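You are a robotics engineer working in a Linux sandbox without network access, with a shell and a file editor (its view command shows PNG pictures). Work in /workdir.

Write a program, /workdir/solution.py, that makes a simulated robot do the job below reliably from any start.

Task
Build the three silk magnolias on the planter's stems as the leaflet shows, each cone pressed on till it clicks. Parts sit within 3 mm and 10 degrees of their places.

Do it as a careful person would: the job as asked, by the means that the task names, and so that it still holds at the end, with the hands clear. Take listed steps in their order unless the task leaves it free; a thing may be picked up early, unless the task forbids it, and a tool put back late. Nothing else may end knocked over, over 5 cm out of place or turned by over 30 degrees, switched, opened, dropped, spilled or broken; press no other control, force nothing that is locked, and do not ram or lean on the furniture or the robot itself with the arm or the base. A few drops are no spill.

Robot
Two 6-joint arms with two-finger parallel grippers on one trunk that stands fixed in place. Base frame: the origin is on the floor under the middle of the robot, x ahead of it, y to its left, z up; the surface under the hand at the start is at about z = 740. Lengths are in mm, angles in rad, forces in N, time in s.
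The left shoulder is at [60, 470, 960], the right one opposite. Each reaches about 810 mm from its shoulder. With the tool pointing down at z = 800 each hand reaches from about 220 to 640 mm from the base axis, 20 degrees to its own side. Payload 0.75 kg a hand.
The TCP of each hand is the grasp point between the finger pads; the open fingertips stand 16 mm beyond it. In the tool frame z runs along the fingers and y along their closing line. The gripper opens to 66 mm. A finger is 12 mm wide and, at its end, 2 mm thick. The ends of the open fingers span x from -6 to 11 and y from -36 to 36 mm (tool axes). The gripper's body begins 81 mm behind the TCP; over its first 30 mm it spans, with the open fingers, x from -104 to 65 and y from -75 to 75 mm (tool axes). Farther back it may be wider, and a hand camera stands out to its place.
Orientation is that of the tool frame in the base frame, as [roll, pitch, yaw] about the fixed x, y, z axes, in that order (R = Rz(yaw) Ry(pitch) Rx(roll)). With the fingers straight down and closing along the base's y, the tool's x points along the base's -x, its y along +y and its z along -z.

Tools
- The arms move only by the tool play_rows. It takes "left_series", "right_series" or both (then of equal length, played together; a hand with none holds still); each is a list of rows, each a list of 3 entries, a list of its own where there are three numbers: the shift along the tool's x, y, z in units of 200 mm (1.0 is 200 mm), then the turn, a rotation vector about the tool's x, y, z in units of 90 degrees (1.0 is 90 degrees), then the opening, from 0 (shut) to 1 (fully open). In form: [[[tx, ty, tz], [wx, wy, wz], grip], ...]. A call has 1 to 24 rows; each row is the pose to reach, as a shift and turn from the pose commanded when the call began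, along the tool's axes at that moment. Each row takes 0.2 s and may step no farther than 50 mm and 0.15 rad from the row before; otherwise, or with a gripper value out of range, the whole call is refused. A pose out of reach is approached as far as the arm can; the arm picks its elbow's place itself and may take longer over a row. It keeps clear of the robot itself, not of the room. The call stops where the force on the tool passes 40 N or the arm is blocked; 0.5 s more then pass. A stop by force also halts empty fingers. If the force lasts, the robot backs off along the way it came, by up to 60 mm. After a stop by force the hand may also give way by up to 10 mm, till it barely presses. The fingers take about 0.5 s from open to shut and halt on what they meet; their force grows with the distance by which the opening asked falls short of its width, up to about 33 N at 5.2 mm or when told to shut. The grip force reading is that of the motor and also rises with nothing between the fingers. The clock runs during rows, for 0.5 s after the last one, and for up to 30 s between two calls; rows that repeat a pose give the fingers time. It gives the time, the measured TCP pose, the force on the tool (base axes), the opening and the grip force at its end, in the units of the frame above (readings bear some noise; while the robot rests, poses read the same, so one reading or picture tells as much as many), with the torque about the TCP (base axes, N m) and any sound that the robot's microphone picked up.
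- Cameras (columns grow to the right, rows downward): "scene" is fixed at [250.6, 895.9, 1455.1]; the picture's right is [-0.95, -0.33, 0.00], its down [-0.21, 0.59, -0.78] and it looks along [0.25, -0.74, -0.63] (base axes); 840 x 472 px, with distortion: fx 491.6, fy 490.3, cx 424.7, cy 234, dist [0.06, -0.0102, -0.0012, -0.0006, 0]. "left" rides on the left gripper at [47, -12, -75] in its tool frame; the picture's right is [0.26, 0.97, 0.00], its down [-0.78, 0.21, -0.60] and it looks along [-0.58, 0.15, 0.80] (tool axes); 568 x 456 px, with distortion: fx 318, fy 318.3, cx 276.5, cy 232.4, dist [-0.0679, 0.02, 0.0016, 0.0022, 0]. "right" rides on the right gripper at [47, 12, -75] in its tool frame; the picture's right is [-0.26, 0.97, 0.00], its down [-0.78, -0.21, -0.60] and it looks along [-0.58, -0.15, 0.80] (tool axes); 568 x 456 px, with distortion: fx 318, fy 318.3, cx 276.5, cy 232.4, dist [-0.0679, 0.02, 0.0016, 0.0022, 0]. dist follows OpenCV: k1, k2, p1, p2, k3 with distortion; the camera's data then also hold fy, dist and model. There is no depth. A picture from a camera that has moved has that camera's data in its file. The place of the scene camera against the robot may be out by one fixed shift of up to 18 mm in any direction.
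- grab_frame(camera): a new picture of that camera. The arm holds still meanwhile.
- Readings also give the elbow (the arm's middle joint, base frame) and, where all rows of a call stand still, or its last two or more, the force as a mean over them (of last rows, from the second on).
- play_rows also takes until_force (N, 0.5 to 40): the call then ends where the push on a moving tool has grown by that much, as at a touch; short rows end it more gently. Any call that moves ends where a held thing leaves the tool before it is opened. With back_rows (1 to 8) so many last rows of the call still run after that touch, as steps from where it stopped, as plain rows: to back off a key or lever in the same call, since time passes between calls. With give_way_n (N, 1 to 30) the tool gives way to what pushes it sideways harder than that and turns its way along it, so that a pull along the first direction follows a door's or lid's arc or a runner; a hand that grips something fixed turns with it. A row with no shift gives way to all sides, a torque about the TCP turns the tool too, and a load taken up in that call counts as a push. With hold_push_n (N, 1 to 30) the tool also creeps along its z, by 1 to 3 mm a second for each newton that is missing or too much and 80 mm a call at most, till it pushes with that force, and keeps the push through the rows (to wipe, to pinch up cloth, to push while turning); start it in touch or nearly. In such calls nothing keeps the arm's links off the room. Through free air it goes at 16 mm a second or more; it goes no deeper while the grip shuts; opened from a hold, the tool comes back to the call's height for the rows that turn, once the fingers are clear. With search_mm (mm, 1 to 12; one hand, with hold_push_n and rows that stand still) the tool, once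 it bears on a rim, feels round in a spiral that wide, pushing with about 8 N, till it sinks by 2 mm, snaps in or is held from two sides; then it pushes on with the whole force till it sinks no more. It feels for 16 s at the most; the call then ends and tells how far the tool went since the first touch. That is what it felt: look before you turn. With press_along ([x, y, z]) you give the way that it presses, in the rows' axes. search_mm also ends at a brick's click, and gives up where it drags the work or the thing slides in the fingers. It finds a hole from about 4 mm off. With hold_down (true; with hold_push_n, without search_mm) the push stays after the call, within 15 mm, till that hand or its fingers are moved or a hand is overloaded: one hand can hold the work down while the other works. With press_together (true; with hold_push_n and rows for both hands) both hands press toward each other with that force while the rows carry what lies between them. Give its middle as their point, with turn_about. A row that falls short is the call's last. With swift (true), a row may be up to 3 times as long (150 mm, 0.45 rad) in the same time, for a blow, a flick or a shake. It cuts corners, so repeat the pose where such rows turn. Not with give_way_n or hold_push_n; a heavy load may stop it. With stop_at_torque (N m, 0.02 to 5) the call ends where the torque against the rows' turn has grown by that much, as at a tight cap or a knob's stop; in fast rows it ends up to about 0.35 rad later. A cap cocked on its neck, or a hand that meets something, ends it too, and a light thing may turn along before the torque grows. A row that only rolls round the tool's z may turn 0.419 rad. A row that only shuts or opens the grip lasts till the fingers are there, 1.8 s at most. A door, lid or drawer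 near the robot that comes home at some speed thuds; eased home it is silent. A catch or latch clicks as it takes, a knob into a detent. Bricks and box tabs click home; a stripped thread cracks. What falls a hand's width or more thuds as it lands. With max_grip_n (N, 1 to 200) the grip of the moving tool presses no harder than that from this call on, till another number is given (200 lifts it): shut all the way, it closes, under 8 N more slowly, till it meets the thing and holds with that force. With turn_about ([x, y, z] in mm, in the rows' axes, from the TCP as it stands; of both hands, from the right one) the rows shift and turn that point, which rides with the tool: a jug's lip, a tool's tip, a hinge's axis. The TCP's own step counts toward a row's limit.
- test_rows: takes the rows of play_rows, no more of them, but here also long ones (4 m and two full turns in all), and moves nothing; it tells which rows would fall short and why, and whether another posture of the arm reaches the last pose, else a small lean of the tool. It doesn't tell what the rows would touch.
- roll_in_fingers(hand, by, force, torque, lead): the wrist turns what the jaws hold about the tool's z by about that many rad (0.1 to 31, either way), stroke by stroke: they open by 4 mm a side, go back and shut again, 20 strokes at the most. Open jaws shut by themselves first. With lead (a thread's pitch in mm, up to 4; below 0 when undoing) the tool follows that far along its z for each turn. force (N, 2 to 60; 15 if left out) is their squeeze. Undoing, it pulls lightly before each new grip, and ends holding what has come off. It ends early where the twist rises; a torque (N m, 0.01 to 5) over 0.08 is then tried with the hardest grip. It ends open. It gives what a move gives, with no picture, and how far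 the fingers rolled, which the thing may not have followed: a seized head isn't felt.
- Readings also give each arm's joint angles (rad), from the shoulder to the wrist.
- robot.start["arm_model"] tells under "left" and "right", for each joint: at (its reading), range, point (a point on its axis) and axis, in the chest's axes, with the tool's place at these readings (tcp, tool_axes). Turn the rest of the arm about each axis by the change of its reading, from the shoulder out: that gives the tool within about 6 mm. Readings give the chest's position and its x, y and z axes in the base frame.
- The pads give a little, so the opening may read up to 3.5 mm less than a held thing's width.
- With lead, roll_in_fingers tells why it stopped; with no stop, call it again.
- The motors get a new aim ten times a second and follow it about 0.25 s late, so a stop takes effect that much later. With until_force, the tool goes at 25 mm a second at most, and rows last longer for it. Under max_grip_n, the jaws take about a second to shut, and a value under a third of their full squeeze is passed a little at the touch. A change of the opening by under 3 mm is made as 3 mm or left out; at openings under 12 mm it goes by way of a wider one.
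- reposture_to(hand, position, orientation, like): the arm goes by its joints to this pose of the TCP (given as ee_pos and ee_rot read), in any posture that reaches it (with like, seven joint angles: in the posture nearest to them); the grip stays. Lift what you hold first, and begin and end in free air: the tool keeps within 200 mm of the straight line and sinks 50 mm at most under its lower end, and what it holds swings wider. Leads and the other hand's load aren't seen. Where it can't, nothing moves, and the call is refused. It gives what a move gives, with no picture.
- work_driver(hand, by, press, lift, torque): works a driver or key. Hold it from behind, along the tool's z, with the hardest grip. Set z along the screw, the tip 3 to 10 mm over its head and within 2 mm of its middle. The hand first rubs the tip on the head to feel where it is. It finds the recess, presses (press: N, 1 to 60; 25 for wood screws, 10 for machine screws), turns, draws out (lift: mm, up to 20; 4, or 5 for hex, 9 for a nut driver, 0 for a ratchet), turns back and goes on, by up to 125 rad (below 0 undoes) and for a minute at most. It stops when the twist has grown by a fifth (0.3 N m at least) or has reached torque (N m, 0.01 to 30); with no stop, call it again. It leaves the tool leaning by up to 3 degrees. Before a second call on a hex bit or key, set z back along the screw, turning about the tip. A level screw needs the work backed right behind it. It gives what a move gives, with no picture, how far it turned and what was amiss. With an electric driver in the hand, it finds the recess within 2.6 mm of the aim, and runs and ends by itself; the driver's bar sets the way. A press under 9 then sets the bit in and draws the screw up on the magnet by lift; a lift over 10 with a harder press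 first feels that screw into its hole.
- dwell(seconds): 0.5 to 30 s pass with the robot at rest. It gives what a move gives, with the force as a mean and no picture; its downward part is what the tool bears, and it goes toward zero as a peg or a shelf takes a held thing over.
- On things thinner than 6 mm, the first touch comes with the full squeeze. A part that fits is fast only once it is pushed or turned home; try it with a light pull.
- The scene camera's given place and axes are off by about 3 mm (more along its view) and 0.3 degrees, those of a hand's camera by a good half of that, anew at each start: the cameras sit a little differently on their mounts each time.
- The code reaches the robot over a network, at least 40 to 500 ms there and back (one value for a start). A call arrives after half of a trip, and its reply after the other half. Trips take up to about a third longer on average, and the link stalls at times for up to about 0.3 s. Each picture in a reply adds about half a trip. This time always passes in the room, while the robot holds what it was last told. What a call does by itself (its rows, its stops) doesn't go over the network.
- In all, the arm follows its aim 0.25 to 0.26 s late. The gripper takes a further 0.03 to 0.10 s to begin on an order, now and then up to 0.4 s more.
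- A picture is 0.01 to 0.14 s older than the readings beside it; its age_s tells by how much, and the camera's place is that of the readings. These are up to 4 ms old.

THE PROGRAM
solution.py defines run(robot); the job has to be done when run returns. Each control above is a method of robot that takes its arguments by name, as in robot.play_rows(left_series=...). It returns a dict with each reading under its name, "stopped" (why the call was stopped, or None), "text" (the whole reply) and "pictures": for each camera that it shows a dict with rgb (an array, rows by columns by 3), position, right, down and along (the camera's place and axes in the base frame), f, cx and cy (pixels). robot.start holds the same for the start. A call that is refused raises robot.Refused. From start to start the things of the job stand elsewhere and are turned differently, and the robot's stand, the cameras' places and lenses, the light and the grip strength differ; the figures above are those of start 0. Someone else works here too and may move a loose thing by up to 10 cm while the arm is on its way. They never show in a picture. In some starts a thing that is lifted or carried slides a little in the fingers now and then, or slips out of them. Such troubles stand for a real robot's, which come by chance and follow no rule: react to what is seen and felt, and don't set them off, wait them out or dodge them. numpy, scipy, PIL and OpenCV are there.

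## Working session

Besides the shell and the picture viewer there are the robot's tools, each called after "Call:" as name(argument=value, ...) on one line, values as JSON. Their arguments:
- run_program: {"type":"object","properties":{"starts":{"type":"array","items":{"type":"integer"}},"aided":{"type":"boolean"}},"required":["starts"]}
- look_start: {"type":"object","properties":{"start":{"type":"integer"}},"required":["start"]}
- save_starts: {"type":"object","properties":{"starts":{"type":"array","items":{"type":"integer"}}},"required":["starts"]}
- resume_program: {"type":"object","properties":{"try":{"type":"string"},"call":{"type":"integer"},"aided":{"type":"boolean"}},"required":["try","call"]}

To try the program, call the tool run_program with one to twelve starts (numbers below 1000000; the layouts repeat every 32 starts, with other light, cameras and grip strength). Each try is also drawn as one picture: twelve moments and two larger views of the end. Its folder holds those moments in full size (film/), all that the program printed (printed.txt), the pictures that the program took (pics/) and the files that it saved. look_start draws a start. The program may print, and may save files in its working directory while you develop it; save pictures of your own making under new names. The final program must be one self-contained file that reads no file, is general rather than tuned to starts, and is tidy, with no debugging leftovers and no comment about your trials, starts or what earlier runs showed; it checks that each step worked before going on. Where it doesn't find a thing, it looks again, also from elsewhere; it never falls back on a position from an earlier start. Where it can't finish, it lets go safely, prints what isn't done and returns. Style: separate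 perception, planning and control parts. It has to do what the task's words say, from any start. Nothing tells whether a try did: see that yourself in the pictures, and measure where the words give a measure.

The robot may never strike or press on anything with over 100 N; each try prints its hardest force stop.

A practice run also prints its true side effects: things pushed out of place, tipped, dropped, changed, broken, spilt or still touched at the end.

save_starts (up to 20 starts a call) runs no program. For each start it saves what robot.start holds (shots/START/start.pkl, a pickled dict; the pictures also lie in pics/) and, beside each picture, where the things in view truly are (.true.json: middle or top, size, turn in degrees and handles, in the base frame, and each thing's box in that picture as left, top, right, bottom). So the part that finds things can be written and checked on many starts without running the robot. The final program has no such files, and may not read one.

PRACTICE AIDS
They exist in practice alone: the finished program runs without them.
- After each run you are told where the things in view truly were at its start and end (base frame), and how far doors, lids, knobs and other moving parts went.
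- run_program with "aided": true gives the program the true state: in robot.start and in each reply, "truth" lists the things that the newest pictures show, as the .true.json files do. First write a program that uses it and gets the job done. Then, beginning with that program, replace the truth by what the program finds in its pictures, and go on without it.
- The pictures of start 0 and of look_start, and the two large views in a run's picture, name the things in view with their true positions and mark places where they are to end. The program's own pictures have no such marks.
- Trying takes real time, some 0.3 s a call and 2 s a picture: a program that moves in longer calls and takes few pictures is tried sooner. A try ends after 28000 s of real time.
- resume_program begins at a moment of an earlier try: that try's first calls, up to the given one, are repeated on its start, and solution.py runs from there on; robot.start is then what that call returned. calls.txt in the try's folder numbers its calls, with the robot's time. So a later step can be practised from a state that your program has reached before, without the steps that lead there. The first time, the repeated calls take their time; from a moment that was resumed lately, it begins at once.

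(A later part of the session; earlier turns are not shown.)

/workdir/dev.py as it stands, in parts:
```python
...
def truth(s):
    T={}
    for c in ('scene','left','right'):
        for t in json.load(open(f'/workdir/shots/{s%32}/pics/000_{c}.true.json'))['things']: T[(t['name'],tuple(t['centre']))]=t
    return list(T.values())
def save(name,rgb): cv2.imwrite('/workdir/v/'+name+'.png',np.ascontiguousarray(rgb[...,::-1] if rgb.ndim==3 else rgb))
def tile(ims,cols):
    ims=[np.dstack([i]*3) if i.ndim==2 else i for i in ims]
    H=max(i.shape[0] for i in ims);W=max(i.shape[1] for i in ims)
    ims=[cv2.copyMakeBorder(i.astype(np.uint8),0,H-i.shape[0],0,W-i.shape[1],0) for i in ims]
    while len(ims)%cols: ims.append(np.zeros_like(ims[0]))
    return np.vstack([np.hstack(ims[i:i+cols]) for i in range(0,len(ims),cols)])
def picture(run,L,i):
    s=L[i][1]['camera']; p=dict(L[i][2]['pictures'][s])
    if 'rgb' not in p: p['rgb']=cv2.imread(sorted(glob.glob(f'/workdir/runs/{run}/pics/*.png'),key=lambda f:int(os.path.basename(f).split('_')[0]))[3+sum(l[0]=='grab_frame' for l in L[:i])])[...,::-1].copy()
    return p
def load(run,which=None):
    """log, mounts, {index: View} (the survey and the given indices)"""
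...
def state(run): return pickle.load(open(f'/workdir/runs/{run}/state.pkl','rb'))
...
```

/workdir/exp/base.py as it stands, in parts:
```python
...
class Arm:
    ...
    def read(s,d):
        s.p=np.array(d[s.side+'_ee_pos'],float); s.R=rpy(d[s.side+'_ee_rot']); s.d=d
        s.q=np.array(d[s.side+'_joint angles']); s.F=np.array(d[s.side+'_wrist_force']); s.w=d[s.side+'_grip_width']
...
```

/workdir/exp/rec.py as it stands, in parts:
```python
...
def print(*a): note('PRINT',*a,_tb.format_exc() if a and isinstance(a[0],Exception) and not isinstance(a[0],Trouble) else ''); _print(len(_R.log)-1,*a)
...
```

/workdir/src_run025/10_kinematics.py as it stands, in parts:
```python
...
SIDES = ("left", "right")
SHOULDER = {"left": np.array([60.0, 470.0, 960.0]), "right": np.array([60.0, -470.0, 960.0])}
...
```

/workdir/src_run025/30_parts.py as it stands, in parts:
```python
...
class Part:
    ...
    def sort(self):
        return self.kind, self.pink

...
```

```bash
cd /workdir && cat src/10_kinematics.py && sed -n 1,140p src/30_parts.py
```

```text
# =============================================================================
# Geometry and kinematics
# =============================================================================

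UP = np.array([0.0, 0.0, 1.0])
TABLE = 740.0
WORK_LOW, WORK_HIGH = (230.0, -520.0), (850.0, 620.0)     # the corners of the table area in reach
SIDES = ("left", "right")
SHOULDER = {"left": np.array([60.0, 470.0, 960.0]), "right": np.array([60.0, -470.0, 960.0])}
UPPER_ARM = np.array([59.55, 0.0, 300.0])
FOREARM = 300.0
HAND = 199.7
# The joint ranges that plans may use: inside the stops, and off the stretched elbow and wrist.
JOINT_LOW = np.array([-2.0, -1.6, 0.42, -2.7, 0.22, -2.95])
JOINT_HIGH = np.array([2.0, 1.2, 2.75, 2.7, 2.08, 2.95])
# The ranges that no command may leave.
STOP_LOW = np.array([-3.03, -1.8, 0.28, -3.03, 0.05, -3.03])
STOP_HIGH = np.array([3.03, 1.215, 3.08, 3.03, 2.18, 3.03])
deg = np.radians


def unit(v):
    return v / np.linalg.norm(v, axis=-1, keepdims=True)


def wrap(angle, period=2 * np.pi):
    return (angle + period / 2) % period - period / 2


def heading(angle):
    """The level unit vector(s) that point along this angle."""
    angle = np.asarray(angle, float)
    return np.stack([np.cos(angle), np.sin(angle), np.zeros_like(angle)], -1)


def bearing(v):
    return np.arctan2(v[..., 1], v[..., 0])


def rot_z(angle):
    c, s = np.cos(angle), np.sin(angle)
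    out = np.zeros(np.shape(angle) + (3, 3))
    out[..., 0, 0], out[..., 0, 1], out[..., 1, 0], out[..., 1, 1], out[..., 2, 2] = c, -s, s, c, 1
    return out


def rot_y(angle):
    c, s = np.cos(angle), np.sin(angle)
    out = np.zeros(np.shape(angle) + (3, 3))
    out[..., 0, 0], out[..., 0, 2], out[..., 2, 0], out[..., 2, 2], out[..., 1, 1] = c, s, -s, c, 1
    return out


def rot_vec(v):
    return Rotation.from_rotvec(v).as_matrix()


def log_rot(matrix):
    return Rotation.from_matrix(matrix).as_rotvec()


def turn(matrix, v):
    """Applies rotation(s) to vector(s)."""
    return np.einsum("...ij,...j->...i", matrix, v)


def hand_axes(azimuth, tilt):
    """Tool axes with a level closing line, the camera on the `azimuth` side and the fingers
    swung from straight down toward that side by `tilt` (so the camera is on top if tilt > 0)."""
    return rot_z(azimuth) @ rot_y(-np.asarray(tilt, float)) @ np.diag([1.0, -1.0, -1.0])


def joint_margin(q):
    """How far q lies inside the usable joint ranges (negative outside or out of reach)."""
    return np.minimum(q - JOINT_LOW, JOINT_HIGH - q).min(-1)


class Chain:
    """The links of an arm whose shoulder has the given place and axes."""

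    def __init__(self, shoulder, frame=np.eye(3)):
        self.shoulder, self.frame = shoulder, frame

    def links(self, q):
        """Elbow, wrist and tool position and the tool's axes for joint angles q (..., 6)."""
        q = np.asarray(q, float)
        axes = self.frame @ rot_z(q[..., 0]) @ rot_y(q[..., 1])
        elbow = self.shoulder + axes @ UPPER_ARM
        axes = axes @ rot_y(q[..., 2])
        wrist = elbow + FOREARM * axes[..., 2]
        axes = axes @ rot_z(q[..., 3]) @ rot_y(q[..., 4]) @ rot_z(q[..., 5])
        return elbow, wrist, wrist + HAND * axes[..., 2], axes

    def forward(self, q):
        return self.links(q)[2:]

    def inverse(self, position, axes):
        """Joint angles (elbow up, wrist bent down) for tool pose(s); stretched where out of reach."""
        wrist = (position - HAND * axes[..., 2] - self.shoulder) @ self.frame
        upper = np.linalg.norm(UPPER_ARM)
        lean = np.arctan2(UPPER_ARM[0], UPPER_ARM[2])
        cosine = ((wrist ** 2).sum(-1) - upper ** 2 - FOREARM ** 2) / (2 * upper * FOREARM)
        bend = np.arccos(np.clip(cosine, -1, 1))
        waist = bearing(wrist)
        shoulder = (np.arctan2(np.hypot(wrist[..., 0], wrist[..., 1]), wrist[..., 2]) - lean
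                    - np.arctan2(FOREARM * np.sin(bend), upper + FOREARM * np.cos(bend)))
        elbow = bend + lean
        rest = np.swapaxes(self.frame @ rot_z(waist) @ rot_y(shoulder + elbow), -1, -2) @ axes
        return np.stack([waist, shoulder, elbow, np.arctan2(rest[..., 1, 2], rest[..., 0, 2]),
                         np.arccos(np.clip(rest[..., 2, 2], -1, 1)),
                         np.arctan2(rest[..., 2, 1], -rest[..., 2, 0])], -1)

    def jacobian(self, q, point):
        """How a point that rides with the tool moves with each joint (3 x 6, mm per rad)."""
        elbow, wrist, _, axes = self.links(q)
        waist = self.frame @ rot_z(q[0])
        forearm = waist @ rot_y(q[1] + q[2])
        pivots = np.array([self.shoulder, self.shoulder, elbow, wrist, wrist, wrist])
        hinges = np.array([waist[:, 2], waist[:, 1], waist[:, 1], forearm[:, 2],
                           (forearm @ rot_z(q[3]))[:, 1], axes[:, 2]])
        return np.cross(hinges, point - pivots).T

    def gravity_load(self, q):
        """The rough torque of the arm's own weight about each joint (N m)."""
        elbow, wrist, _, axes = self.links(q)
        masses = ((0.8, (self.shoulder + elbow) / 2, 2), (0.75, (elbow + wrist) / 2, 3),
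                  (0.8, wrist + axes @ [-10.0, 0.0, 90.0], 6))
        load = np.zeros(6)
        for mass, centre, joints in masses:
            load[:joints] -= 9.81e-3 * mass * self.jacobian(q, centre)[2, :joints]
        return load


# =============================================================================
# Perception: the parts
# =============================================================================

@dataclass(frozen=True)
class Kind:
    name: str
    radius: float       # of the whole part, seen from above
    height: float       # of the whole part as it lies on the table
    hub: float          # the length of its hub, which is what it adds to a stem
    width: float        # between the fingers
    tips: float         # how high over the table the fingertips stay when they take it
    lobes: int          # its leaves or petals
    notch: float = 0.0  # the radius between two lobes
    brim: float = 0.0   # the height of the lobes' outline


LEAF = Kind("leaf pair", 59.0, 12.0, 12.0, 13.0, 3.3, 2, 12.0, 5.0)
WIDE = Kind("wide petal ring", 55.0, 23.0, 12.0, 13.0, 3.7, 6, 44.0, 20.0)
NARROW = Kind("narrow petal ring", 41.0, 32.0, 12.0, 13.0, 4.5, 6, 31.0, 25.0)
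STAMEN = Kind("stamen ring", 12.0, 10.0, 10.0, 22.0, 0.7, 0)
CONE = Kind("cone", 13.0, 16.0, 24.0, 15.5, 1.5, 0)
LAYERS = (LEAF, WIDE, NARROW, STAMEN, CONE)
HOLE_RADIUS = 3.6
CONE_BODY = lathe([(8.0, 0), (7.9, 12), (7.2, 16), (6.0, 19), (4.25, 21.5), (2.6, 23.2), (0.7, 24)])
CONE_REST = deg(92)         # a cone's lean from upright as it lies


@dataclass(eq=False)
class Part:
    kind: Kind
    pink: bool
    origin: np.ndarray      # the lower mouth of its hole
    axes: np.ndarray        # z runs up its hole, x to the tip of a leaf or petal
    relays: int = 0         # how often it has been laid elsewhere
    mishaps: list = field(default_factory=list)     # the moves that have failed on it

    @classmethod
    def lying(cls, kind, pink, middle, yaw):
        if kind is not CONE:
            return cls(kind, pink, np.array([*middle[:2], TABLE]), rot_z(yaw))
        axes = rot_z(yaw) @ rot_y(CONE_REST)
        return cls(kind, pink, np.array([*middle[:2], TABLE + 8]) - 12 * axes[:, 2], axes)

    @property
    def middle(self):
        return self.origin + self.axes[:, 2] * self.kind.hub / 2

    @property
    def yaw(self):
        return bearing(self.axes[:, 2 if self.kind is CONE else 0])

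    @property
    def sort(self):
        return self.kind, self.pink

    def __str__(self):
        return ("pink " if self.pink else "") + self.kind.name


@dataclass(eq=False)
class Hole:
    """The hole in a part's hub, as one picture shows it."""
    view: View
    pixel: np.ndarray
    kind: Kind
    pink: bool

    @property
    def place(self):
        return self.view.camera.at_height(self.pixel, TABLE + self.kind.hub)


def fit_hole(view, centre):
    """The middle of a lying hub's hole near `centre`, or None."""
    scale = view.scale(centre)
    fit = fit_outlines([view], lambda v: [Outline(centre + circle(32) * v[2] + [v[0], v[1], 0], darkness)],
                       [0, 0, HOLE_RADIUS], [3, 3, 1], (max(2.5, 1.5 * scale), 2, 1.5), 2.0)
    if fit.share < (0.7 if scale < 1.5 else 0.4) or fit.tried < 18 or not 2.7 < fit.values[2] < 4.4:
        return None
    return centre + [*fit.values[:2], 0]


def find_hole_centres(view, low=WORK_LOW, high=WORK_HIGH, rise=11.5):
    """The middles of the round dark holes that a picture shows between two corners of the table."""
    grid = level_grid(low, high, 1.0, TABLE + rise)
    light = cv2.GaussianBlur(view.tints(grid)[0], (5, 5), 0.7)
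    ring = np.min([np.roll(light, step, (0, 1)) for step in np.round(circle(12)[:, :2] * 5.1).astype(int)], 0)
    depth = np.nan_to_num(ring - light)
    peaks = grid[(depth > 0.4) & (depth == ndimage.maximum_filter(depth, 7))]
    centres = [fit_hole(view, peak) for peak in peaks[good_sight(view.camera.origin, peaks)]]
    return [centre for centre in centres if centre is not None]


def name_hub(view, centre):
    """Tells from the colours round a hole which part it belongs to: (kind, is it pink) or None."""
    def share(test, radius, rise):
        tints = view.tints(centre + circle(48) * radius + UP * rise)
        seen = np.isfinite(tints[0])
        return test(tints)[seen].mean() if seen.sum() >= 14 else np.nan

    if share(is_yellow, 5.5, 0) > 0.7:
        return (STAMEN, False) if share(is_yellow, 22, -10) < 0.3 else None
    if not share(lambda t: (t[1] < 0.13) & (t[2] < -0.24), 5.1, 0) > 0.6:
        return None
    for test, pink in ((is_pink, True), (is_cream, False)):
        if share(test, 22, -5) > 0.75:
            wide, narrow = share(test, 45, 2), share(test, 45, 20)
            if wide > 0.8:
                return (WIDE, pink) if share(test, 64, 8) < 0.5 else None
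            return (NARROW, pink) if narrow < 0.3 and wide < 0.6 else None
    leafy = 0.08 < share(is_green, 38, -6) < 0.5 and share(is_wood, 22, -12) > 0.25
    return (LEAF, False) if leafy else None


def find_holes(view):
    """All hub holes that a picture shows on the table."""
    named = [(view.camera.project(centre), name_hub(view, centre)) for centre in find_hole_centres(view)]
    return [Hole(view, pixel, *name) for pixel, name in named if name]


def find_turn(views, part):
    """How far the lobes that the pictures show are turned about the part's z from its x,
    and how well they match the outline (1 at best)."""
    kind = part.kind
    angles = np.arange(360) * np.pi / 180
    radii = np.linspace(max(kind.notch - 2, 24), kind.radius + 2, 12)[:, None]
    points = part.origin + (radii[..., None] * heading(angles) + UP * kind.brim) @ part.axes.T
    test = is_leaf if kind is LEAF else is_pink if part.pink else is_cream
    votes = np.array([np.where(np.isfinite(tints[0]), 2.0 * test(tints) - 1, 0)
                      for tints in (view.tints(points) for view in views)])
    across = wrap(angles, 2 * np.pi / kind.lobes) / min(np.pi / kind.lobes, deg(25 if kind is LEAF else 30))
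    edge = kind.notch + (kind.radius - kind.notch) * np.sqrt(np.maximum(1 - across ** 2, 0))
    pattern = np.tanh((edge - radii) / 2)
    match = np.fft.irfft(np.fft.rfft(votes.sum(0)) * np.conj(np.fft.rfft(pattern))).sum(0)
    match = ndimage.gaussian_filter1d(match, 1.5, mode="wrap")
    return wrap(angles[np.argmax(match)], 2 * np.pi / kind.lobes), match.max() / max(abs(votes).sum(), 1200)
```

```bash
cd /workdir && cat dev.py st.py exp/rec.py && tail -30 runs/032_start102/notes.txt
```

```text
import os,glob,pickle,json,sys,time
exec(''.join(open(f).read() for f in sorted(glob.glob('/workdir/src/*.py'))))
np.set_printoptions(precision=2,suppress=True,linewidth=200)
def start(s): return pickle.load(open(f'/workdir/shots/{s%32}/start.pkl','rb'))
def truth(s):
    T={}
    for c in ('scene','left','right'):
        for t in json.load(open(f'/workdir/shots/{s%32}/pics/000_{c}.true.json'))['things']: T[(t['name'],tuple(t['centre']))]=t
    return list(T.values())
def save(name,rgb): cv2.imwrite('/workdir/v/'+name+'.png',np.ascontiguousarray(rgb[...,::-1] if rgb.ndim==3 else rgb))
def tile(ims,cols):
    ims=[np.dstack([i]*3) if i.ndim==2 else i for i in ims]
    H=max(i.shape[0] for i in ims);W=max(i.shape[1] for i in ims)
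    ims=[cv2.copyMakeBorder(i.astype(np.uint8),0,H-i.shape[0],0,W-i.shape[1],0) for i in ims]
    while len(ims)%cols: ims.append(np.zeros_like(ims[0]))
    return np.vstack([np.hstack(ims[i:i+cols]) for i in range(0,len(ims),cols)])
def picture(run,L,i):
    s=L[i][1]['camera']; p=dict(L[i][2]['pictures'][s])
    if 'rgb' not in p: p['rgb']=cv2.imread(sorted(glob.glob(f'/workdir/runs/{run}/pics/*.png'),key=lambda f:int(os.path.basename(f).split('_')[0]))[3+sum(l[0]=='grab_frame' for l in L[:i])])[...,::-1].copy()
    return p
def load(run,which=None):
    """log, mounts, {index: View} (the survey and the given indices)"""
    L=pickle.load(open(glob.glob(f'/workdir/runs/{run}/log.pkl')[0],'rb')); M={s:Mount(s,L[0][2]) for s in SIDES}; V={}; n_=0
    for i,(n,k,d) in enumerate(L):
        if n in('play_rows','start','reposture_to','dwell') and 'refused' not in d: last=d
        if n=='grab_frame' and k['camera']!='scene':
            s=k['camera']; M[s].compare(d['pictures'][s],*read_pose(last,s)); n_+=1
            if n_<=18 or which is None or i in which:
                v=V[i]=View(picture(run,L,i),M[s],last[s+'_grip_width']); v.last=last; v.index=i; v.truth=d.get('truth')
    for s in SIDES: balance_colours(M[s],[v for v in V.values() if v.mount.side==s][:9])
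    if os.path.exists(f'/workdir/runs/{run}/state.pkl'):
        S=pickle.load(open(f'/workdir/runs/{run}/state.pkl','rb'))[0]
        if S:
            for s in SIDES: M[s].errors=S[min(S)]['errors'][s]
    for v in V.values(): v.locate()
    return L,M,V
def state(run): return pickle.load(open(f'/workdir/runs/{run}/state.pkl','rb'))
KINDS={k.name:k for k in LAYERS}
def crop(v,p,r=60,z=3):
    c=v.camera.project(np.array(p,float)); M_=np.array([[z,0,z*(r-c[0])],[0,z,z*(r-c[1])]],float)
    return cv2.warpAffine(np.asarray(v.picture['rgb']),M_,(2*r*z,2*r*z),flags=cv2.INTER_CUBIC)
def show_logs(x): return np.clip(np.exp(np.nan_to_num(x))-6,0,255).astype(np.uint8)
import os
def align(G,s):
    """rigid 2D transform truth->map"""
    T=[t for t in truth(s) if 'ring' in t['name'] or 'leaf ' in t['name']]
    P=np.array([np.mean([h.place[:2] for h in g],0) for g in G if len(g)>2]); TP=np.array([min(T,key=lambda t:np.linalg.norm(p-t['centre'][:2]))['centre'][:2] for p in P])
    ok=np.linalg.norm(P-TP,axis=1)<20; P,TP=P[ok],TP[ok]
    a,b=TP-TP.mean(0),P-P.mean(0); ang=np.arctan2((a[:,0]*b[:,1]-a[:,1]*b[:,0]).sum(),(a*b).sum()); R=rot_z(ang)[:2,:2]
    f=lambda p:(np.array(p)[...,:2]-TP.mean(0))@R.T+P.mean(0)
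    return f,ang,(f(TP)-P).std()
exec(open('dev.py').read())
import warnings; warnings.simplefilter('ignore')
def scene_of(run,i=None):
    S=state(run)[0]; s0=S[min(S)]; s=S[i if i is not None else min(S)]; g=Ground(); n=g.wood.size
    g.wood=np.unpackbits(s['wood'])[:n].reshape(g.wood.shape)>0; g.known=np.unpackbits(s['known'])[:n].reshape(g.wood.shape)>0; g._derive()
    sc=Scene(Planter(s['planter'][0].copy(),dict(s['planter'][1])),[Part(KINDS[k],p,o,a) for k,p,o,a in s['loose']],g,s0['planter'][0].copy())
    CH={k:Chain(SHOULDER[k]+e[12:15],rot_vec([*e[15:],0.0])) for k,e in s['errors'].items()}
    return sc,CH
import pickle as _pickle, traceback as _tb
np.set_printoptions(precision=2,suppress=True,linewidth=200)
class Rec:
    """dev only: logs every call"""
    def __init__(s,robot): s._r=robot; s.start=robot.start; s.Refused=robot.Refused; s.log=[('start',{},s.strip(robot.start))]; s.truth=None
    def strip(s,d): return {**d,'pictures':{c:{k:v for k,v in p.items() if k!='rgb'} for c,p in d.get('pictures',{}).items()}}
    def __getattr__(s,name):
        f=getattr(s._r,name)
        def g(**k):
            try: d=f(**k)
            except s.Refused as e: s.log.append((name,k,{'refused':str(e)})); raise
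            s.log.append((name,k,s.strip(d)))
            if name=='grab_frame': s.truth=d.get('truth')
            else: s.t=d.get('t')
            if d.get('stopped') or d.get('heard'): note('EVENT',d.get('stopped'),d.get('heard'))
            return d
        return g
    def dump(s): _pickle.dump(s.log,open('log.pkl','wb'))
_R=None; _J=None; _S={}
def note(*a): open('notes.txt','a').write('%d %.0f '%(len(_R.log)-1,getattr(_R,'t',0) or 0)+' '.join(map(str,a))+'\n')
def _wrap(owner,name,after=None,before=None):
    g=globals(); f=g[name] if owner is None else getattr(owner,name)
    def w(*a,**k):
        if before: before(*a,**k)
        r=f(*a,**k)
        if after: after(r,*a,**k)
        return r
    g.__setitem__(name,w) if owner is None else setattr(owner,name,w)
def _near(p):
    T=[t for t in (_R.truth or []) if p.kind.name in t['name']]
    if not T: return ''
    t=min(T,key=lambda t:np.linalg.norm(t['centre']-p.middle))
    return 'TRUE d%s yaw%.0f tilt%s'%(np.round(t['centre']-p.middle),np.degrees(wrap(deg(t['yaw'])-p.yaw,2*np.pi/(p.kind.lobes or 1))),t['tilt'])
def _state():
    _S[len(_R.log)-1]=dict(errors={s:a.mount.errors.copy() for s,a in _J.arms.items()},planter=(_J.scene.planter.pose.copy(),dict(_J.scene.planter.layers)),loose=[(p.kind.name,p.pink,p.origin,p.axes) for p in _J.scene.loose],wood=np.packbits(_J.scene.ground.wood),known=np.packbits(_J.scene.ground.known))
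_H={}
def _fh(r,v,h):
    _H[len(_R.log)-1]=(h.part.kind.name,h.part.pink,h.origin,h.axes)
    note('  hold',None if r is None else (np.round(r.origin+r.axes[:,2]*r.part.kind.hub/2-h.origin-h.axes[:,2]*h.part.kind.hub/2,1),'%.1f'%np.degrees(log_rot(r.axes@h.axes.T)[1])),'w',_J.arms[v.mount.side].width,_near((r or h).part_at(*v.hand)))
_wrap(None,'fit_hold',_fh)
_wrap(None,'refind',lambda r,v,p:note('  refind',r and (np.round(r.middle-p.middle,1)[:2],'%.0f'%np.degrees(wrap(r.yaw-p.yaw))),_near(r or p)))
_wrap(None,'find_pin_through_hole',lambda r,v,e:note('  pin',None if r is None else np.round(r-e,1)[:2]))
_wrap(None,'find_pin_over_stamens',lambda r,v,e:note('  pinS',None if r is None else np.round(r-e,1)[:2]))
_wrap(None,'find_turn_on_pin',lambda r,v,p:note('  turn',len(v),None if r is None else '%.0f'%np.degrees(r),_near(p)))
_wrap(None,'fit_cone_hold',lambda r,v,h:_fh(r,v,h))
_wrap(None,'calibrate',lambda r,*a:note('calibrated',len(a[1].holes),'%.2f'%r))
_wrap(None,'find_planter',lambda r,v,b=None:note('planter',len(v),r and r.pose,r and r.fit(v).found,r and '%.2f'%r.fit(v).share,[(t['centre'],t['yaw'],t['tilt']) for t in _R.truth or [] if t['name']=='stem planter']))
_wrap(Hand,'carry_out',None,lambda h,m:(_state(),note('MOVE',m.part,np.round(m.part.middle[:2]),m.side,np.degrees([m.azimuth,m.tilt]),'->',m.stem if m.stem is not None else np.round(m.goal.middle[:2]),'%.1f'%m.cost)))
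_wrap(Hand,'shift',lambda r,h,s:note('  shifted',h.scene.planter.pose),lambda h,s:(_state(),note('SHIFT',s.side,s.stem,s.way,h.scene.planter.pose,s.poses[-1],'stroke',s.stroke)))
_wrap(Hand,'lower',lambda r,h,o,a,n=3:note('  lower',np.round(h.held.origin-o,1)))
_wrap(Hand,'enter',lambda r,h,s,a:note('  entered',np.round(h.held.origin-h.tip(s),1),'pinerr',h.pin_errors.get(s)))
_wrap(Arm,'sink',lambda r,a,d,f=0:f and note('  sink',np.round(_J.hands[a.side].held.origin-_J.hands[a.side].tip(_J.hands[a.side].move.stem),1),'elbow %.2f'%a.q[2]))
_wrap(Arm,'push',lambda r,a,f:note('  push',f[2],np.round(a.pose[0]+a.pose[1]@PAD,1),a.reply[a.side+'_wrist_force']))
_wrap(Job,'look_at',lambda r,j,*a:note('look',r[0].mount.side,np.round(r[0].camera.origin),'missing',[(k.name,p,n) for (k,p),n in j.scene.missing().items()]))
_print=print
def print(*a): note('PRINT',*a,_tb.format_exc() if a and isinstance(a[0],Exception) and not isinstance(a[0],Trouble) else ''); _print(len(_R.log)-1,*a)
_wrap(Arm,'grip',lambda r,a,o:o==0 and note('  grip',a.width,np.round(a.pose[0]+a.pose[1]@PAD,1)))
def _job(r,j,robot):
    global _J; _J=j
_wrap(Job,'__init__',_job)
_run=run
def run(robot):
    global _R
    _R=Rec(robot)
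    try: _run(_R); note('END')
    except Exception: note('CRASH',_tb.format_exc()); raise
    finally: _R.dump(); _pickle.dump((_S,_H),open('state.pkl','wb'))
461 825   refind (array([-2.2,  0.5]), '1') 
470 836   grip 13.7 [558.4 231.6 752.7]
475 850   lower [ 0.2 -1.1 -1. ]
478 853 MOVE cone [560. 379.] left [  0. -40.] -> 1 2.6
480 858   pinS [ 0.3 -0.1]
482 862   refind (array([3. , 0.9]), '-3') 
488 870   grip 13.7 [563.1 379.9 753.2]
490 872   hold (array([-1. ,  0. , -0.5]), '0.6') w 13.7 
493 879   hold (array([-0.7,  0. , -0.4]), '-1.4') w 13.7 
499 887   sink [-0.4 -0.1 -3.9] elbow 1.36
500 889   sink [-0.5 -0.4 -6.6] elbow 1.36
501 889   hold (array([-0.8,  0. , -0.4]), '-2.9') w 13.7 
501 889   entered [-0.3 -0.  -6.6] pinerr [ 0.05 -0.18  0.  ]
502 890   push -8.0 [448.7 229.9 914.2] [-2.2, 0.2, 9.1]
503 891   push -12.0 [448.9 229.9 913.9] [-4.6, 1.1, 13.2]
504 892 EVENT None snap
504 892   push -16.0 [449.3 229.7 913. ] [8.0, -0.6, 16.4]
505 894   push 0.0 [449.1 229.7 913.1] [-1.9, -0.1, -0.1]
510 902 look left [ 257.  121. 1082.] missing []
513 910 look left [ 574.  172. 1082.] missing []
515 914 look left [ 290.  176. 1121.] missing []
518 921 look right [ 301.  -42. 1080.] missing []
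518 921 planter 4 [454.11 102.77   1.63] 288 0.80 []
521 929 look left [ 257.  121. 1082.] missing []
524 937 look left [ 574.  173. 1084.] missing []
526 941 look left [ 289.  176. 1120.] missing []
529 948 look right [ 300.  -42. 1080.] missing []
529 948 planter 4 [454.29 102.69   1.64] 324 0.89 []
530 953 PRINT Not done: stem 2 still lacks: pink narrow petal ring, stamen ring, cone 
530 953 END
```

```bash
cd /workdir && export OMP_NUM_THREADS=1 OPENBLAS_NUM_THREADS=1 && grep -n -E "PRINT|MOVE pink narrow|look " runs/032_start102/notes.txt | head -30; python3 - <<'E'
exec(open('dev.py').read())
L=pickle.load(open('runs/032_start102/log.pkl','rb'))
m=L[0][2]['arm_model']['right']
for j in m['joints'] if 'joints' in m else m: print(j)
idx=[i for i,l in enumerate(L) if l[0]=='grab_frame' and 368<=i<=385]
print(idx)
ims=[picture('032_start102',L,i)['rgb'] for i in idx[:4]]
save('a',tile(ims,2))
E
```

```text
17:76 165 look left [ 500.  219. 1145.] missing []
18:78 170 look left [ 406.  278. 1140.] missing []
19:80 175 look left [ 567.  176. 1147.] missing []
20:82 180 look left [ 325.  182. 1142.] missing []
41:134 299 look left [ 479.   63. 1145.] missing []
42:136 304 look left [ 406.  279. 1140.] missing []
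43:138 309 look left [ 499.  218. 1083.] missing []
44:140 314 look left [ 334.  194. 1139.] missing []
139:370 673 MOVE pink narrow petal ring [ 726. -260.] right [210. -35.] -> [320. 110.] 7.5
141:372 677 PRINT the pink narrow petal ring isn't where it was 
142:374 683 look right [ 602. -300. 1080.] missing [('narrow petal ring', True, 1)]
143:377 691 look right [ 643. -449. 1083.] missing [('narrow petal ring', True, 1)]
198:510 902 look left [ 257.  121. 1082.] missing []
199:513 910 look left [ 574.  172. 1082.] missing []
200:515 914 look left [ 290.  176. 1121.] missing []
201:518 921 look right [ 301.  -42. 1080.] missing []
203:521 929 look left [ 257.  121. 1082.] missing []
204:524 937 look left [ 574.  173. 1084.] missing []
205:526 941 look left [ 289.  176. 1120.] missing []
206:529 948 look right [ 300.  -42. 1080.] missing []
208:530 953 PRINT Not done: stem 2 still lacks: pink narrow petal ring, stamen ring, cone 
at
range
point
axis
slides
tcp
tool_axes
[369, 372, 374, 377, 379, 385]
```

View /workdir/v/a.png

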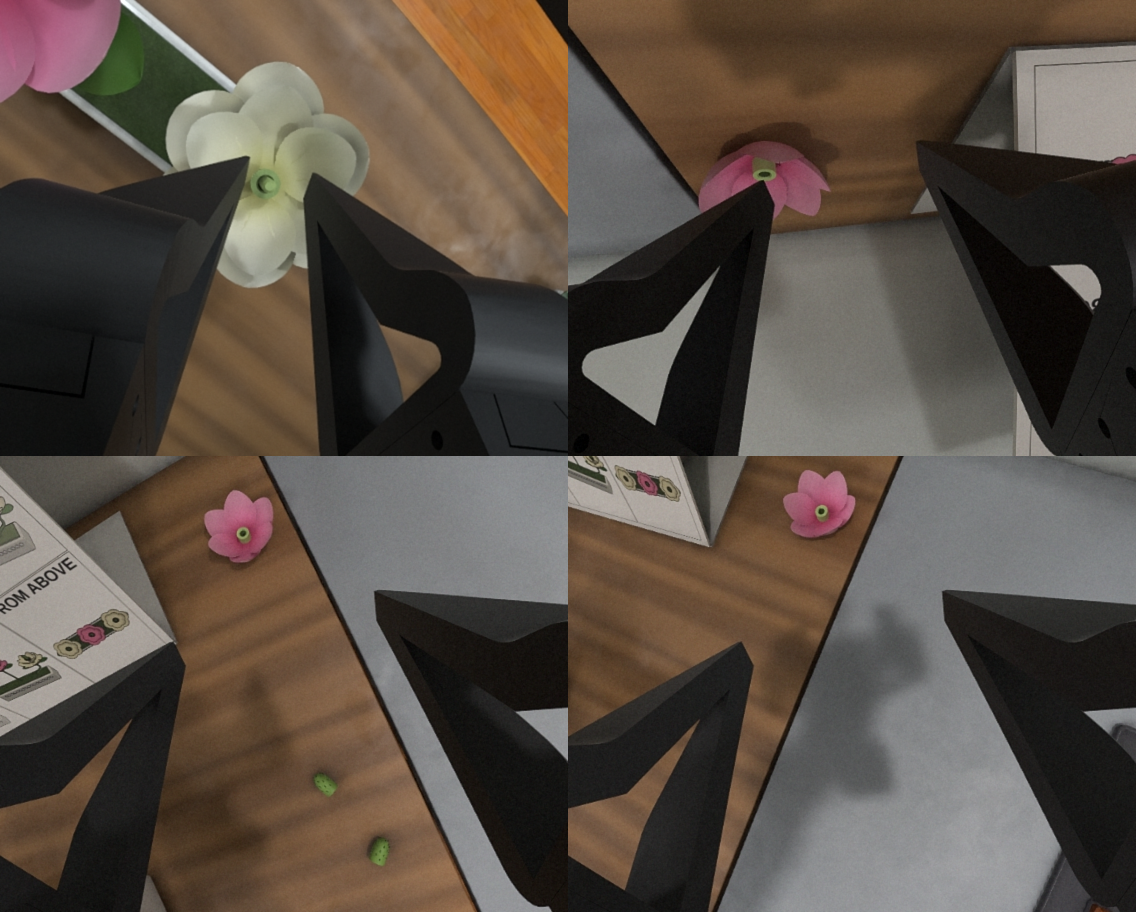

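```bash
cd /workdir && export OMP_NUM_THREADS=1 OPENBLAS_NUM_THREADS=1 && python3 - <<'E'
exec(open('dev.py').read())
for run in ('032_start102','031_start79','032_start99'):
    L=pickle.load(open(f'runs/{run}/log.pkl','rb'))
    m=L[0][2]['arm_model']['right']
    print(m['range'])
    S=state(run)[0]; s=S[min(S)]
    print({k:(np.round(e[:6]*1000), np.round(e[12:15],1)) for k,e in s['errors'].items()})
    # largest shoulder readings
    for side in SIDES:
        q=np.array([d[side+'_joint angles'] for n,k,d in L if side+'_joint angles' in d])
        print(side,q.max(0),q.min(0))
E
sed -n 140,424p src/30_parts.py | grep -n -E "^def |^class |^    def |^[A-Z_]+ =" 
```

```text
[[-3.05433, 3.05433], [-1.81514, 1.22173], [0.0, 0.0], [0.03491, 3.10669], [-3.05433, 3.05433], [-1.8326, 2.19911], [-3.05433, 3.05433]]
{'left': (array([  39.,   -0.,   -1., -104.,   15.,   -5.]), array([ 1.8,  1.7, -0.3])), 'right': (array([  4.,   1.,   1.,  -5., -17.,  65.]), array([-1.8, -1.7, -0.4]))}
left [1.4  1.16 0.   2.35 1.12 1.92 2.6 ] [-0.19 -0.31  0.    0.63 -0.87  0.5  -2.51]
right [1.29 1.06 0.   2.14 1.12 1.87 2.71] [-0.2  -0.32  0.    0.49 -0.98  0.39 -2.51]
[[-3.05433, 3.05433], [-1.81514, 1.22173], [0.0, 0.0], [0.03491, 3.10669], [-3.05433, 3.05433], [-1.8326, 2.19911], [-3.05433, 3.05433]]
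{'left': (array([ 2., -6., -6.,  4., 25., -2.]), array([ 1. , -1.2,  0.3])), 'right': (array([ 22.,  -1.,   2., -56., -13.,  26.]), array([-1. ,  1.2, -0.4]))}
left [1.17 1.06 0.   2.37 0.98 1.87 2.64] [-0.46 -0.38  0.    0.63 -1.16  0.24 -2.69]
right [1.15 1.17 0.   2.15 0.73 1.87 2.78] [-0.21 -0.32  0.    0.65 -1.4   0.45 -2.26]
[[-3.05433, 3.05433], [-1.81514, 1.22173], [0.0, 0.0], [0.03491, 3.10669], [-3.05433, 3.05433], [-1.8326, 2.19911], [-3.05433, 3.05433]]
{'left': (array([  0.,  -0.,   0.,   5., -10.,  38.]), array([-0.9,  1.9,  0.4])), 'right': (array([-22.,  -8.,   7.,  78., -20., -31.]), array([ 0.9, -1.9,  1.9]))}
left [1.15 0.99 0.   2.14 0.92 1.88 2.9 ] [-0.19 -0.31  0.    0.59 -2.01  0.38 -2.48]
right [1.15 1.17 0.   2.14 0.81 1.87 2.81] [-0.19 -0.31  0.    0.55 -2.22  0.41 -2.83]
3:def find_green_spots(view):
19:def fit_cone(views, middle):
21:    def model(values):
32:def clusters(items, keys, gate):
40:def group_holes(holes, gate):
46:class Sightings:
49:    def __init__(self, views=()):
54:    def add(self, view):
60:    def unconfirmed(self, parts):
68:    def parts(self):
84:def refind(view, part):
101:def is_gone(view, part):
110:PAD = np.array([0.0, 0.0, 10.0])        # the point between the pads that is set on a part's axis
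114:class Hold:
122:    def of(cls, part, position, axes):
126:    def hand_pose(self, origin, axes):
131:    def part_at(self, position, axes):
134:    def centred(self, in_line):
140:    def slid(self, shift, pitch):
145:    def middle(self):
149:    def top(self):
152:    def balls(self):
160:def held_outlines(part):
162:    def rim(radius, height):
165:    def through(height):
178:def fit_hold(view, hold):
183:    def slid(values):
186:    def fit(up, depth, pitch):
205:def fit_cone_hold(view, hold):
217:    def moved(values):
222:    def misfit(values):
239:RIMS = {
249:def rim_points(kind):
261:def match_rims(view, part, yaws):
275:def find_turn_on_pin(views, part):
```

```bash
cd /workdir && cat moved.py; export OMP_NUM_THREADS=1 OPENBLAS_NUM_THREADS=1; python3 - <<'E'
exec(open('dev.py').read())
# start distances of all parts from the nearer shoulder
far=[]
for s in range(32):
    for t in truth(s):
        if t['name'] in ('leaf pair','wide petal ring','narrow petal ring','stamen ring','flower cone'):
            d=min(np.linalg.norm(np.array(t['centre'][:2])-SHOULDER[k][:2]) for k in SIDES)
            far.append((round(d),t['name'],s))
far.sort(reverse=True)
print(len(far),far[:60])
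import collections
# chance that a move of 50..100mm in a random direction ends beyond r
rng=np.random.default_rng(0)
for lim in (725,735,745,760,775):
    c=collections.Counter()
    for d,n,s in far:
        a=rng.uniform(0,2*np.pi,2000); l=rng.uniform(50,100,2000)
        c[n]+=(np.hypot(d+l*np.cos(a),l*np.sin(a))>lim).mean()/len(far)
    print(lim,{k:round(v*100,2) for k,v in c.items()})
E
```

```text
import re,glob,sys,os,pickle,numpy as np
np.set_printoptions(precision=0,suppress=True,linewidth=200)
num=lambda s:[float(x) for x in re.findall(r'-?\d+\.?\d*',s)]
SH=np.array([[60,470],[60,-470]]); n=0
for r in sorted(glob.glob('runs/'+sys.argv[1])):
    if not os.path.exists(r+'/state.pkl') or not os.path.exists(r+'/notes.txt'): continue
    S=pickle.load(open(r+'/state.pkl','rb'))[0]; n+=1; k=0
    for l in open(r+'/notes.txt'):
        if ' MOVE ' in l: m=re.search(r'MOVE (.*?) \[(.*?)\]',l); i0=int(l.split()[0]); k+=1
        if "isn't where" in l:
            i=int(l.split()[0]); nx=[j for j in S if j>=i]
            if not nx or i0 not in S: print(r,'?'); continue
            old=[p[2][:2] for p in S[i0]['loose']]; xy=np.array(num(m[2]))
            new=[p for p in S[min(nx)]['loose'] if p[0] in m[1] and min(np.linalg.norm(p[2][:2]-o) for o in old)>9]
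            for p in new: print(r[5:],'move',k,m[1],xy,p[2][:2],'by %.0f'%np.linalg.norm(p[2][:2]-xy),'reach %.0f -> %.0f'%(np.linalg.norm(SH-xy,axis=1).min(),np.linalg.norm(SH-p[2][:2],axis=1).min()))
            if not new: print(r[5:],'move',k,m[1],xy,'-')
print(n)
480 [(724, 'leaf pair', 21), (719, 'flower cone', 28), (715, 'flower cone', 11), (715, 'flower cone', 2), (713, 'narrow petal ring', 19), (713, 'leaf pair', 22), (712, 'leaf pair', 15), (710, 'flower cone', 21), (708, 'leaf pair', 19), (708, 'leaf pair', 12), (707, 'leaf pair', 9), (707, 'leaf pair', 3), (704, 'leaf pair', 10), (703, 'flower cone', 13), (700, 'leaf pair', 27), (698, 'narrow petal ring', 6), (698, 'leaf pair', 2), (698, 'flower cone', 6), (690, 'leaf pair', 0), (684, 'leaf pair', 23), (684, 'leaf pair', 20), (682, 'leaf pair', 16), (682, 'leaf pair', 4), (681, 'leaf pair', 26), (681, 'leaf pair', 13), (672, 'leaf pair', 25), (666, 'stamen ring', 28), (665, 'flower cone', 13), (663, 'leaf pair', 18), (662, 'leaf pair', 15), (658, 'flower cone', 5), (656, 'flower cone', 26), (654, 'leaf pair', 7), (653, 'stamen ring', 11), (652, 'stamen ring', 14), (652, 'leaf pair', 0), (646, 'leaf pair', 13), (644, 'leaf pair', 20), (644, 'leaf pair', 8), (643, 'leaf pair', 17), (641, 'stamen ring', 24), (641, 'flower cone', 20), (640, 'stamen ring', 10), (637, 'leaf pair', 31), (637, 'leaf pair', 16), (637, 'flower cone', 14), (633, 'leaf pair', 22), (632, 'leaf pair', 7), (631, 'flower cone', 19), (629, 'stamen ring', 8), (627, 'leaf pair', 17), (626, 'wide petal ring', 29), (625, 'leaf pair', 2), (624, 'leaf pair', 12), (624, 'leaf pair', 6), (621, 'wide petal ring', 22), (621, 'wide petal ring', 7), (621, 'leaf pair', 29), (620, 'leaf pair', 17), (619, 'wide petal ring', 11)]
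725 {'leaf pair': np.float64(1.6), 'flower cone': np.float64(0.67), 'narrow petal ring': np.float64(0.18), 'stamen ring': np.float64(0.1), 'wide petal ring': np.float64(0.0)}
735 {'leaf pair': np.float64(1.3), 'flower cone': np.float64(0.55), 'narrow petal ring': np.float64(0.16), 'stamen ring': np.float64(0.05), 'wide petal ring': np.float64(0.0)}
745 {'leaf pair': np.float64(1.01), 'flower cone': np.float64(0.46), 'narrow petal ring': np.float64(0.14), 'stamen ring': np.float64(0.02), 'wide petal ring': np.float64(0.0)}
760 {'leaf pair': np.float64(0.63), 'flower cone': np.float64(0.33), 'narrow petal ring': np.float64(0.1), 'stamen ring': np.float64(0.0), 'wide petal ring': np.float64(0.0)}
775 {'leaf pair': np.float64(0.31), 'flower cone': np.float64(0.18), 'narrow petal ring': np.float64(0.05), 'stamen ring': np.float64(0.0), 'wide petal ring': np.float64(0.0)}
```

```bash
cd /workdir && ls exp/ *.py | tr '\n' ' '; cat build.py; grep -l "resume\|state" exp/*.py; grep -n -E "PRINT|MOVE|look |SHIFT" runs/031_start79/notes.txt | head -20; sed -n 175,262p src/30_parts.py
```

```text
ba0.py build.py cal27.py calls.py cmds.py cones.py dev.py draft.py draw.py e.py e1.py e2.py e3.py e4.py e5.py ed.py fr.py grips.py gz.py hd.py kin_test.py lint.py mkholds.py mkring.py mm.py mont.py moved.py off.py plan_all.py plot.py prof.py rests.py rests2.py rg.py slides.py solution.py spins.py st.py stats.py t.py t1.py t10.py t2.py t3.py t4.py t5.py t6.py t7.py t77.py t79.py t8.py t83.py t9.py t90.py t_blk.py t_body.py t_cams.py t_cast.py t_leaf.py t_noise.py t_noise2.py t_p2.py t_p3.py t_path.py t_reach.py t_short.py t_surv.py t_walk.py tilts.py tr.py  exp/: base.py common.py e1.py e10.py e2.py e3.py e4.py e5.py e6.py e7.py e8.py e9.py holes.py rec.py short.py import sys,glob
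# usage: build.py [dev main files...]  -> solution.py
src=''.join(open(f).read() for f in sorted(glob.glob('/workdir/src/*.py')))
for f in sys.argv[1:]: src+='\n'+open(f).read()
open('/workdir/solution.py','w').write(src.rstrip()+'\n'); compile(src,'solution.py','exec')
exp/rec.py
3:44 74 look left [ 573.  169. 1078.] missing [('wide petal ring', False, 1)]
4:46 79 look left [ 467.  555. 1138.] missing [('wide petal ring', False, 1)]
5:48 83 look left [ 367.  537. 1078.] missing [('wide petal ring', False, 1)]
6:48 83 MOVE cone [453. 193.] left [ 0. -5.] -> [410. 260.] 5.1
10:61 107 MOVE leaf pair [558. 419.] left [270.  25.] -> -1 0.7
20:88 156 MOVE leaf pair [603.  -9.] right [235. -40.] -> [350. -40.] 12.5
25:107 191 MOVE leaf pair [350. -40.] left [305.  20.] -> 1 0.7
36:140 242 MOVE leaf pair [ 634. -141.] right [205. -25.] -> [440. -55.] 6.8
39:148 254 PRINT the fingers missed the leaf pair 
40:149 256 MOVE leaf pair [ 634. -140.] right [35. 25.] -> [440. -55.] 6.9
42:151 262 PRINT the leaf pair isn't where it was 
43:154 272 look right [ 546. -169. 1079.] missing [('leaf pair', False, 1)]
44:157 281 look right [ 631. -303. 1081.] missing [('leaf pair', False, 1)]
45:158 292 MOVE wide petal ring [338. 536.] left [175.  25.] -> 1 0.4
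56:184 330 MOVE wide petal ring [625. 527.] left [335.  25.] -> -1 0.6
66:212 385 MOVE narrow petal ring [325.  52.] left [250.  25.] -> 1 0.6
76:234 425 MOVE narrow petal ring [ 358. -128.] left [340.  30.] -> -1 1.1
87:261 475 MOVE stamen ring [352. 212.] left [125.  25.] -> 1 0.5
98:292 522 MOVE stamen ring [266. -25.] left [225.  25.] -> -1 0.7
110:330 574 MOVE cone [397. 183.] left [  0. -40.] -> 1 2.7
    labels = fclusterdata(keys, gate, "distance", method="average")
    return [[item for item, own in zip(items, labels) if own == label] for label in np.unique(labels)]


def group_holes(holes, gate):
    """Sorts sightings into groups that seem to show the same part."""
    keys = [[*hole.place[:2], 1000 * LAYERS.index(hole.kind), 1000 * hole.pink] for hole in holes]
    return clusters(holes, keys, gate)


class Sightings:
    """What a series of pictures shows of the parts that lie on the table."""

    def __init__(self, views=()):
        self.views, self.unasked, self.holes, self.spots = [], [], [], []
        for view in views:
            self.add(view)

    def add(self, view):
        self.views.append(view)
        self.unasked.append(view)
        self.holes.extend(find_holes(view))
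        self.spots.extend((view, view.camera.project(spot)) for spot in find_green_spots(view))

    def unconfirmed(self, parts):
        """Where pictures not asked about before seem to show a part other than the given ones."""
        places = [hole.place for hole in self.holes if hole.view in self.unasked]
        places += [view.camera.at_height(pixel, TABLE + 8) for view, pixel in self.spots if view in self.unasked]
        self.unasked = []
        return [place for place in places
                if all(np.linalg.norm((place - part.middle)[:2]) > max(part.kind.radius, 15) for part in parts)]

    def parts(self):
        """The parts on which two or more pictures agree, the surest first."""
        found = []
        for group in group_holes(self.holes, 6):
            part = Part.lying(group[0].kind, group[0].pink, np.median([hole.place for hole in group], 0), 0.0)
            if part.kind.lobes:
                part.axes = rot_z(find_turn([hole.view for hole in group], part)[0])
            found.append((len(group), part))
        spots = [(view, view.camera.at_height(pixel, TABLE + 8)) for view, pixel in self.spots]
        for group in clusters(spots, [place for _, place in spots], 8):
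            if len(group) > 1:
                views, places = zip(*group)
                found.append((len(group), fit_cone(views, np.mean(places, 0))))
        return [part for count, part in sorted(found, key=lambda pair: -pair[0]) if count > 1 and part]


def refind(view, part):
    """A lying part as a close picture shows it, or None if it isn't at its place."""
    if part.kind is CONE:
        middle = part.middle
        for _ in range(4):
            grid = level_grid(middle - 17, middle + 17, 1.0, TABLE + 8)
            green = is_green(view.tints(grid)) & (np.linalg.norm(grid - middle, axis=2) < 17)
            middle = grid[green].mean(0) if green.sum() > 30 else middle
        return fit_cone([view], middle)
    for centre in find_hole_centres(view, part.middle - 13, part.middle + 13, part.kind.hub):
        if np.linalg.norm((centre - part.middle)[:2]) < 6:
            found = Part.lying(part.kind, part.pink, centre, part.yaw)
            twist, match = find_turn([view], found) if part.kind.lobes else (0.0, 0.0)
            return Part.lying(part.kind, part.pink, centre, part.yaw + twist) if match > 0.35 else found
    return None


def is_gone(view, part):
    """Whether a picture shows the bare table at a part's place."""
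    return is_wood(view.tints(part.middle + circle(12) * 5)).mean() > 0.9


# =============================================================================
# Perception: a part between the fingers
# =============================================================================

PAD = np.array([0.0, 0.0, 10.0])        # the point between the pads that is set on a part's axis


@dataclass
class Hold:
    """How a part sits in the hand: its origin and axes in the tool's axes."""
    part: Part
    origin: np.ndarray
    axes: np.ndarray
    measured: bool = False

    @classmethod
    def of(cls, part, position, axes):
        inward = np.swapaxes(axes, -1, -2)
```

```bash
cd /workdir && sed -n '/^class Mount/,/^class View/p' src/20_camera.py; sed -n '/^def balance_colours/,/^def /p' src/20_camera.py; sed -n '/^class Lookouts/,$p' src/56_lookouts.py
```

```text
class Mount:
    """What is known of how an arm and its camera differ from what the readings say."""

    # How large the errors may be: joint offsets, camera shift and turn, shoulder shift and lean.
    LEEWAY = np.array([0.02, 0.008, 0.012, 0.04, 0.04, 0.04, 2, 2, 2.5, 0.003, 0.003, 0.002,
                       4, 3, 3, 0.005, 0.006])

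    def __init__(self, side, start):
        self.side = side
        self.nominal = Chain(SHOULDER[side])
        self.pairs = []
        self.cast = np.zeros(3)         # the camera's colour cast, as light, red and blue
        self.errors = np.zeros(len(self.LEEWAY))
        self.compare(start["pictures"][side], *read_pose(start, side))

    def compare(self, picture, position, axes):
        """Fits how the pose that comes with a picture relates to the pose read for the tool:
        by a part that rides with the tool (the seat) and a small one fixed in the room."""
        self.pairs.append((position, axes, np.array(picture["position"]), picture_axes(picture)))
        positions, tools, places, cameras = map(np.array, zip(*self.pairs))
        first = tools[0].T @ cameras[0]
        terms = np.concatenate([tools, np.broadcast_to(np.eye(3), tools.shape)], 2).reshape(-1, 6)
        solver = np.linalg.solve(terms.T @ terms + np.diag([0, 0, 0, 0.05, 0.05, 0.05]), terms.T)
        shift = solver @ (places - positions).ravel()
        twist = solver @ log_rot(cameras @ np.swapaxes(tools @ first, 1, 2)).ravel()
        self.given_place, self.room_shift = shift[:3], shift[3:]
        self.given_axes, self.room_turn = rot_vec(twist[:3]) @ first, rot_vec(twist[3:])

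    def reading_of(self, picture):
        """The joint readings at which a picture was taken."""
        axes = self.room_turn.T @ picture_axes(picture) @ self.given_axes.T
        place = picture["position"] - self.room_shift
        return self.nominal.inverse(place - axes @ self.given_place, axes)

    @property
    def offsets(self):
        return self.errors[:6]

    @property
    def place(self):
        return self.given_place + self.errors[6:9]

    @property
    def axes(self):
        return rot_vec(self.errors[9:12]) @ self.given_axes

    @property
    def chain(self):
        return Chain(SHOULDER[self.side] + self.errors[12:15], rot_vec([*self.errors[15:], 0.0]))

    def camera_pose(self, readings):
        position, axes = self.chain.forward(readings + self.offsets)
        return position + axes @ self.place, axes @ self.axes


def read_pose(reply, side):
    return (np.array(reply[side + "_ee_pos"], float),
            Rotation.from_euler("xyz", reply[side + "_ee_rot"]).as_matrix())


def picture_axes(picture):
    u, _, v = np.linalg.svd(np.array([picture["right"], picture["down"], picture["along"]]).T)
    return u @ v


class Camera:
    """A lens at a pose."""

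    def __init__(self, picture, origin=None, axes=None):
        self.origin = np.array(picture["position"], float) if origin is None else origin
        self.axes = picture_axes(picture) if axes is None else axes
        self.focal = np.array([picture["f"], picture.get("fy", picture["f"])])
        self.centre = np.array([picture["cx"], picture["cy"]])
        self.distortion = np.array(picture.get("dist", np.zeros(5)), float)

    def _distort(self, xy):
        k1, k2, p1, p2, k3 = self.distortion
        x, y = xy[..., 0], xy[..., 1]
        r2 = np.minimum(x * x + y * y, 3.0)
        gain = 1 + r2 * (k1 + r2 * (k2 + r2 * k3))
        return np.stack([x * gain + 2 * p1 * x * y + p2 * (r2 + 2 * x * x),
                         y * gain + p1 * (r2 + 2 * y * y) + 2 * p2 * x * y], -1)

    def project(self, points):
        local = (points - self.origin) @ self.axes
        return self._distort(local[..., :2] / np.maximum(local[..., 2:], 1e-3)) * self.focal + self.centre

    def ray(self, pixels):
        seen = (np.asarray(pixels, float) - self.centre) / self.focal
        xy = seen.copy()
        for _ in range(8):
            xy += seen - self._distort(xy)
        return unit(np.concatenate([xy, np.ones_like(xy[..., :1])], -1) @ self.axes.T)

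    def at_height(self, pixels, z):
        ray = self.ray(pixels)
        return self.origin + ray * ((z - self.origin[2]) / ray[..., 2])[..., None]


def good_sight(origin, points):
    """Whether points are near enough, and seen steeply enough, to make out parts there."""
    line = origin - points
    distance = np.linalg.norm(line, axis=-1)
    return (distance < 540) & (line[..., 2] > 0.65 * distance)


class View:
def balance_colours(mount, views):
    """Takes the camera's colour cast from the commonest colour that it sees in the middle of the table."""
    grid = level_grid((300, -250), (650, 400), 5.0, TABLE).reshape(-1, 3)
    tints = np.concatenate([to_tints(view.rgb_at(view.camera.project(grid))) for view in views])
    tints = tints[tints[:, 0] > 3.4]
    centre = np.median(tints, axis=0)
    for reach in (0.14, 0.1, 0.07, 0.07):
        centre = np.median(tints[np.linalg.norm((tints - centre)[:, 1:], axis=1) < reach], axis=0)
    mount.cast = centre - WOOD


def is_wood(tints):
class Lookouts:
    """Chooses postures from which the hand cameras see given points."""

    def __init__(self, samples):
        """Takes a picture of each hand, to know which part of it the open fingers leave free."""
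        self.samples, self.postures = samples, {}
        for side in SIDES:
            q = np.array([lookout(side, *values) for values in product(
                (320, 420, 510, 590), range(-10, 75, 14), (990, 1050), range(0, 360, 30), (-10, 15, 40))])
            self.postures[side] = q[(joint_margin(q) > 0.08) & (q[:, 2] > 0.9)]

    def best(self, scene, points, weights, shunned):
        """The side and posture that show most of the weighted points from none of the shunned places,
        which points they show, and where the camera then is."""
        options = []
        for side, sample in self.samples.items():
            mount, q = sample.mount, self.postures[side]
            eyes, axes = mount.camera_pose(q - mount.offsets)
            usable = Room(scene).clearance(mount.chain, q, 66.0) > 25
            for place in shunned:
                usable &= np.linalg.norm(eyes - place, axis=1) > 70
            q, eyes, axes = q[usable], eyes[usable, None], axes[usable]
            local = (points - eyes) @ axes
            pixels = local[..., :2] / np.maximum(local[..., 2:], 1) * sample.camera.focal + sample.camera.centre
            free = np.pad(np.isfinite(sample.image[..., 0]), 1)
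            free = cv2.erode(free.astype(np.uint8), np.ones((41, 41), np.uint8)) > 0
            columns, rows = np.moveaxis(np.clip(pixels, 0, np.array(free.shape[::-1]) - 1).astype(int), -1, 0)
            seen = free[rows, columns] & good_sight(eyes, points) & scene.planter.shows(eyes, points)
            gains = (seen * unit(eyes - points)[..., 2] * (900 - np.linalg.norm(eyes - points, axis=2))) @ weights
            k = np.argmax(gains)
            options.append((gains[k], side, q[k], seen[k], eyes[k, 0]))
        return max(options, key=lambda option: option[0])[1:]
```

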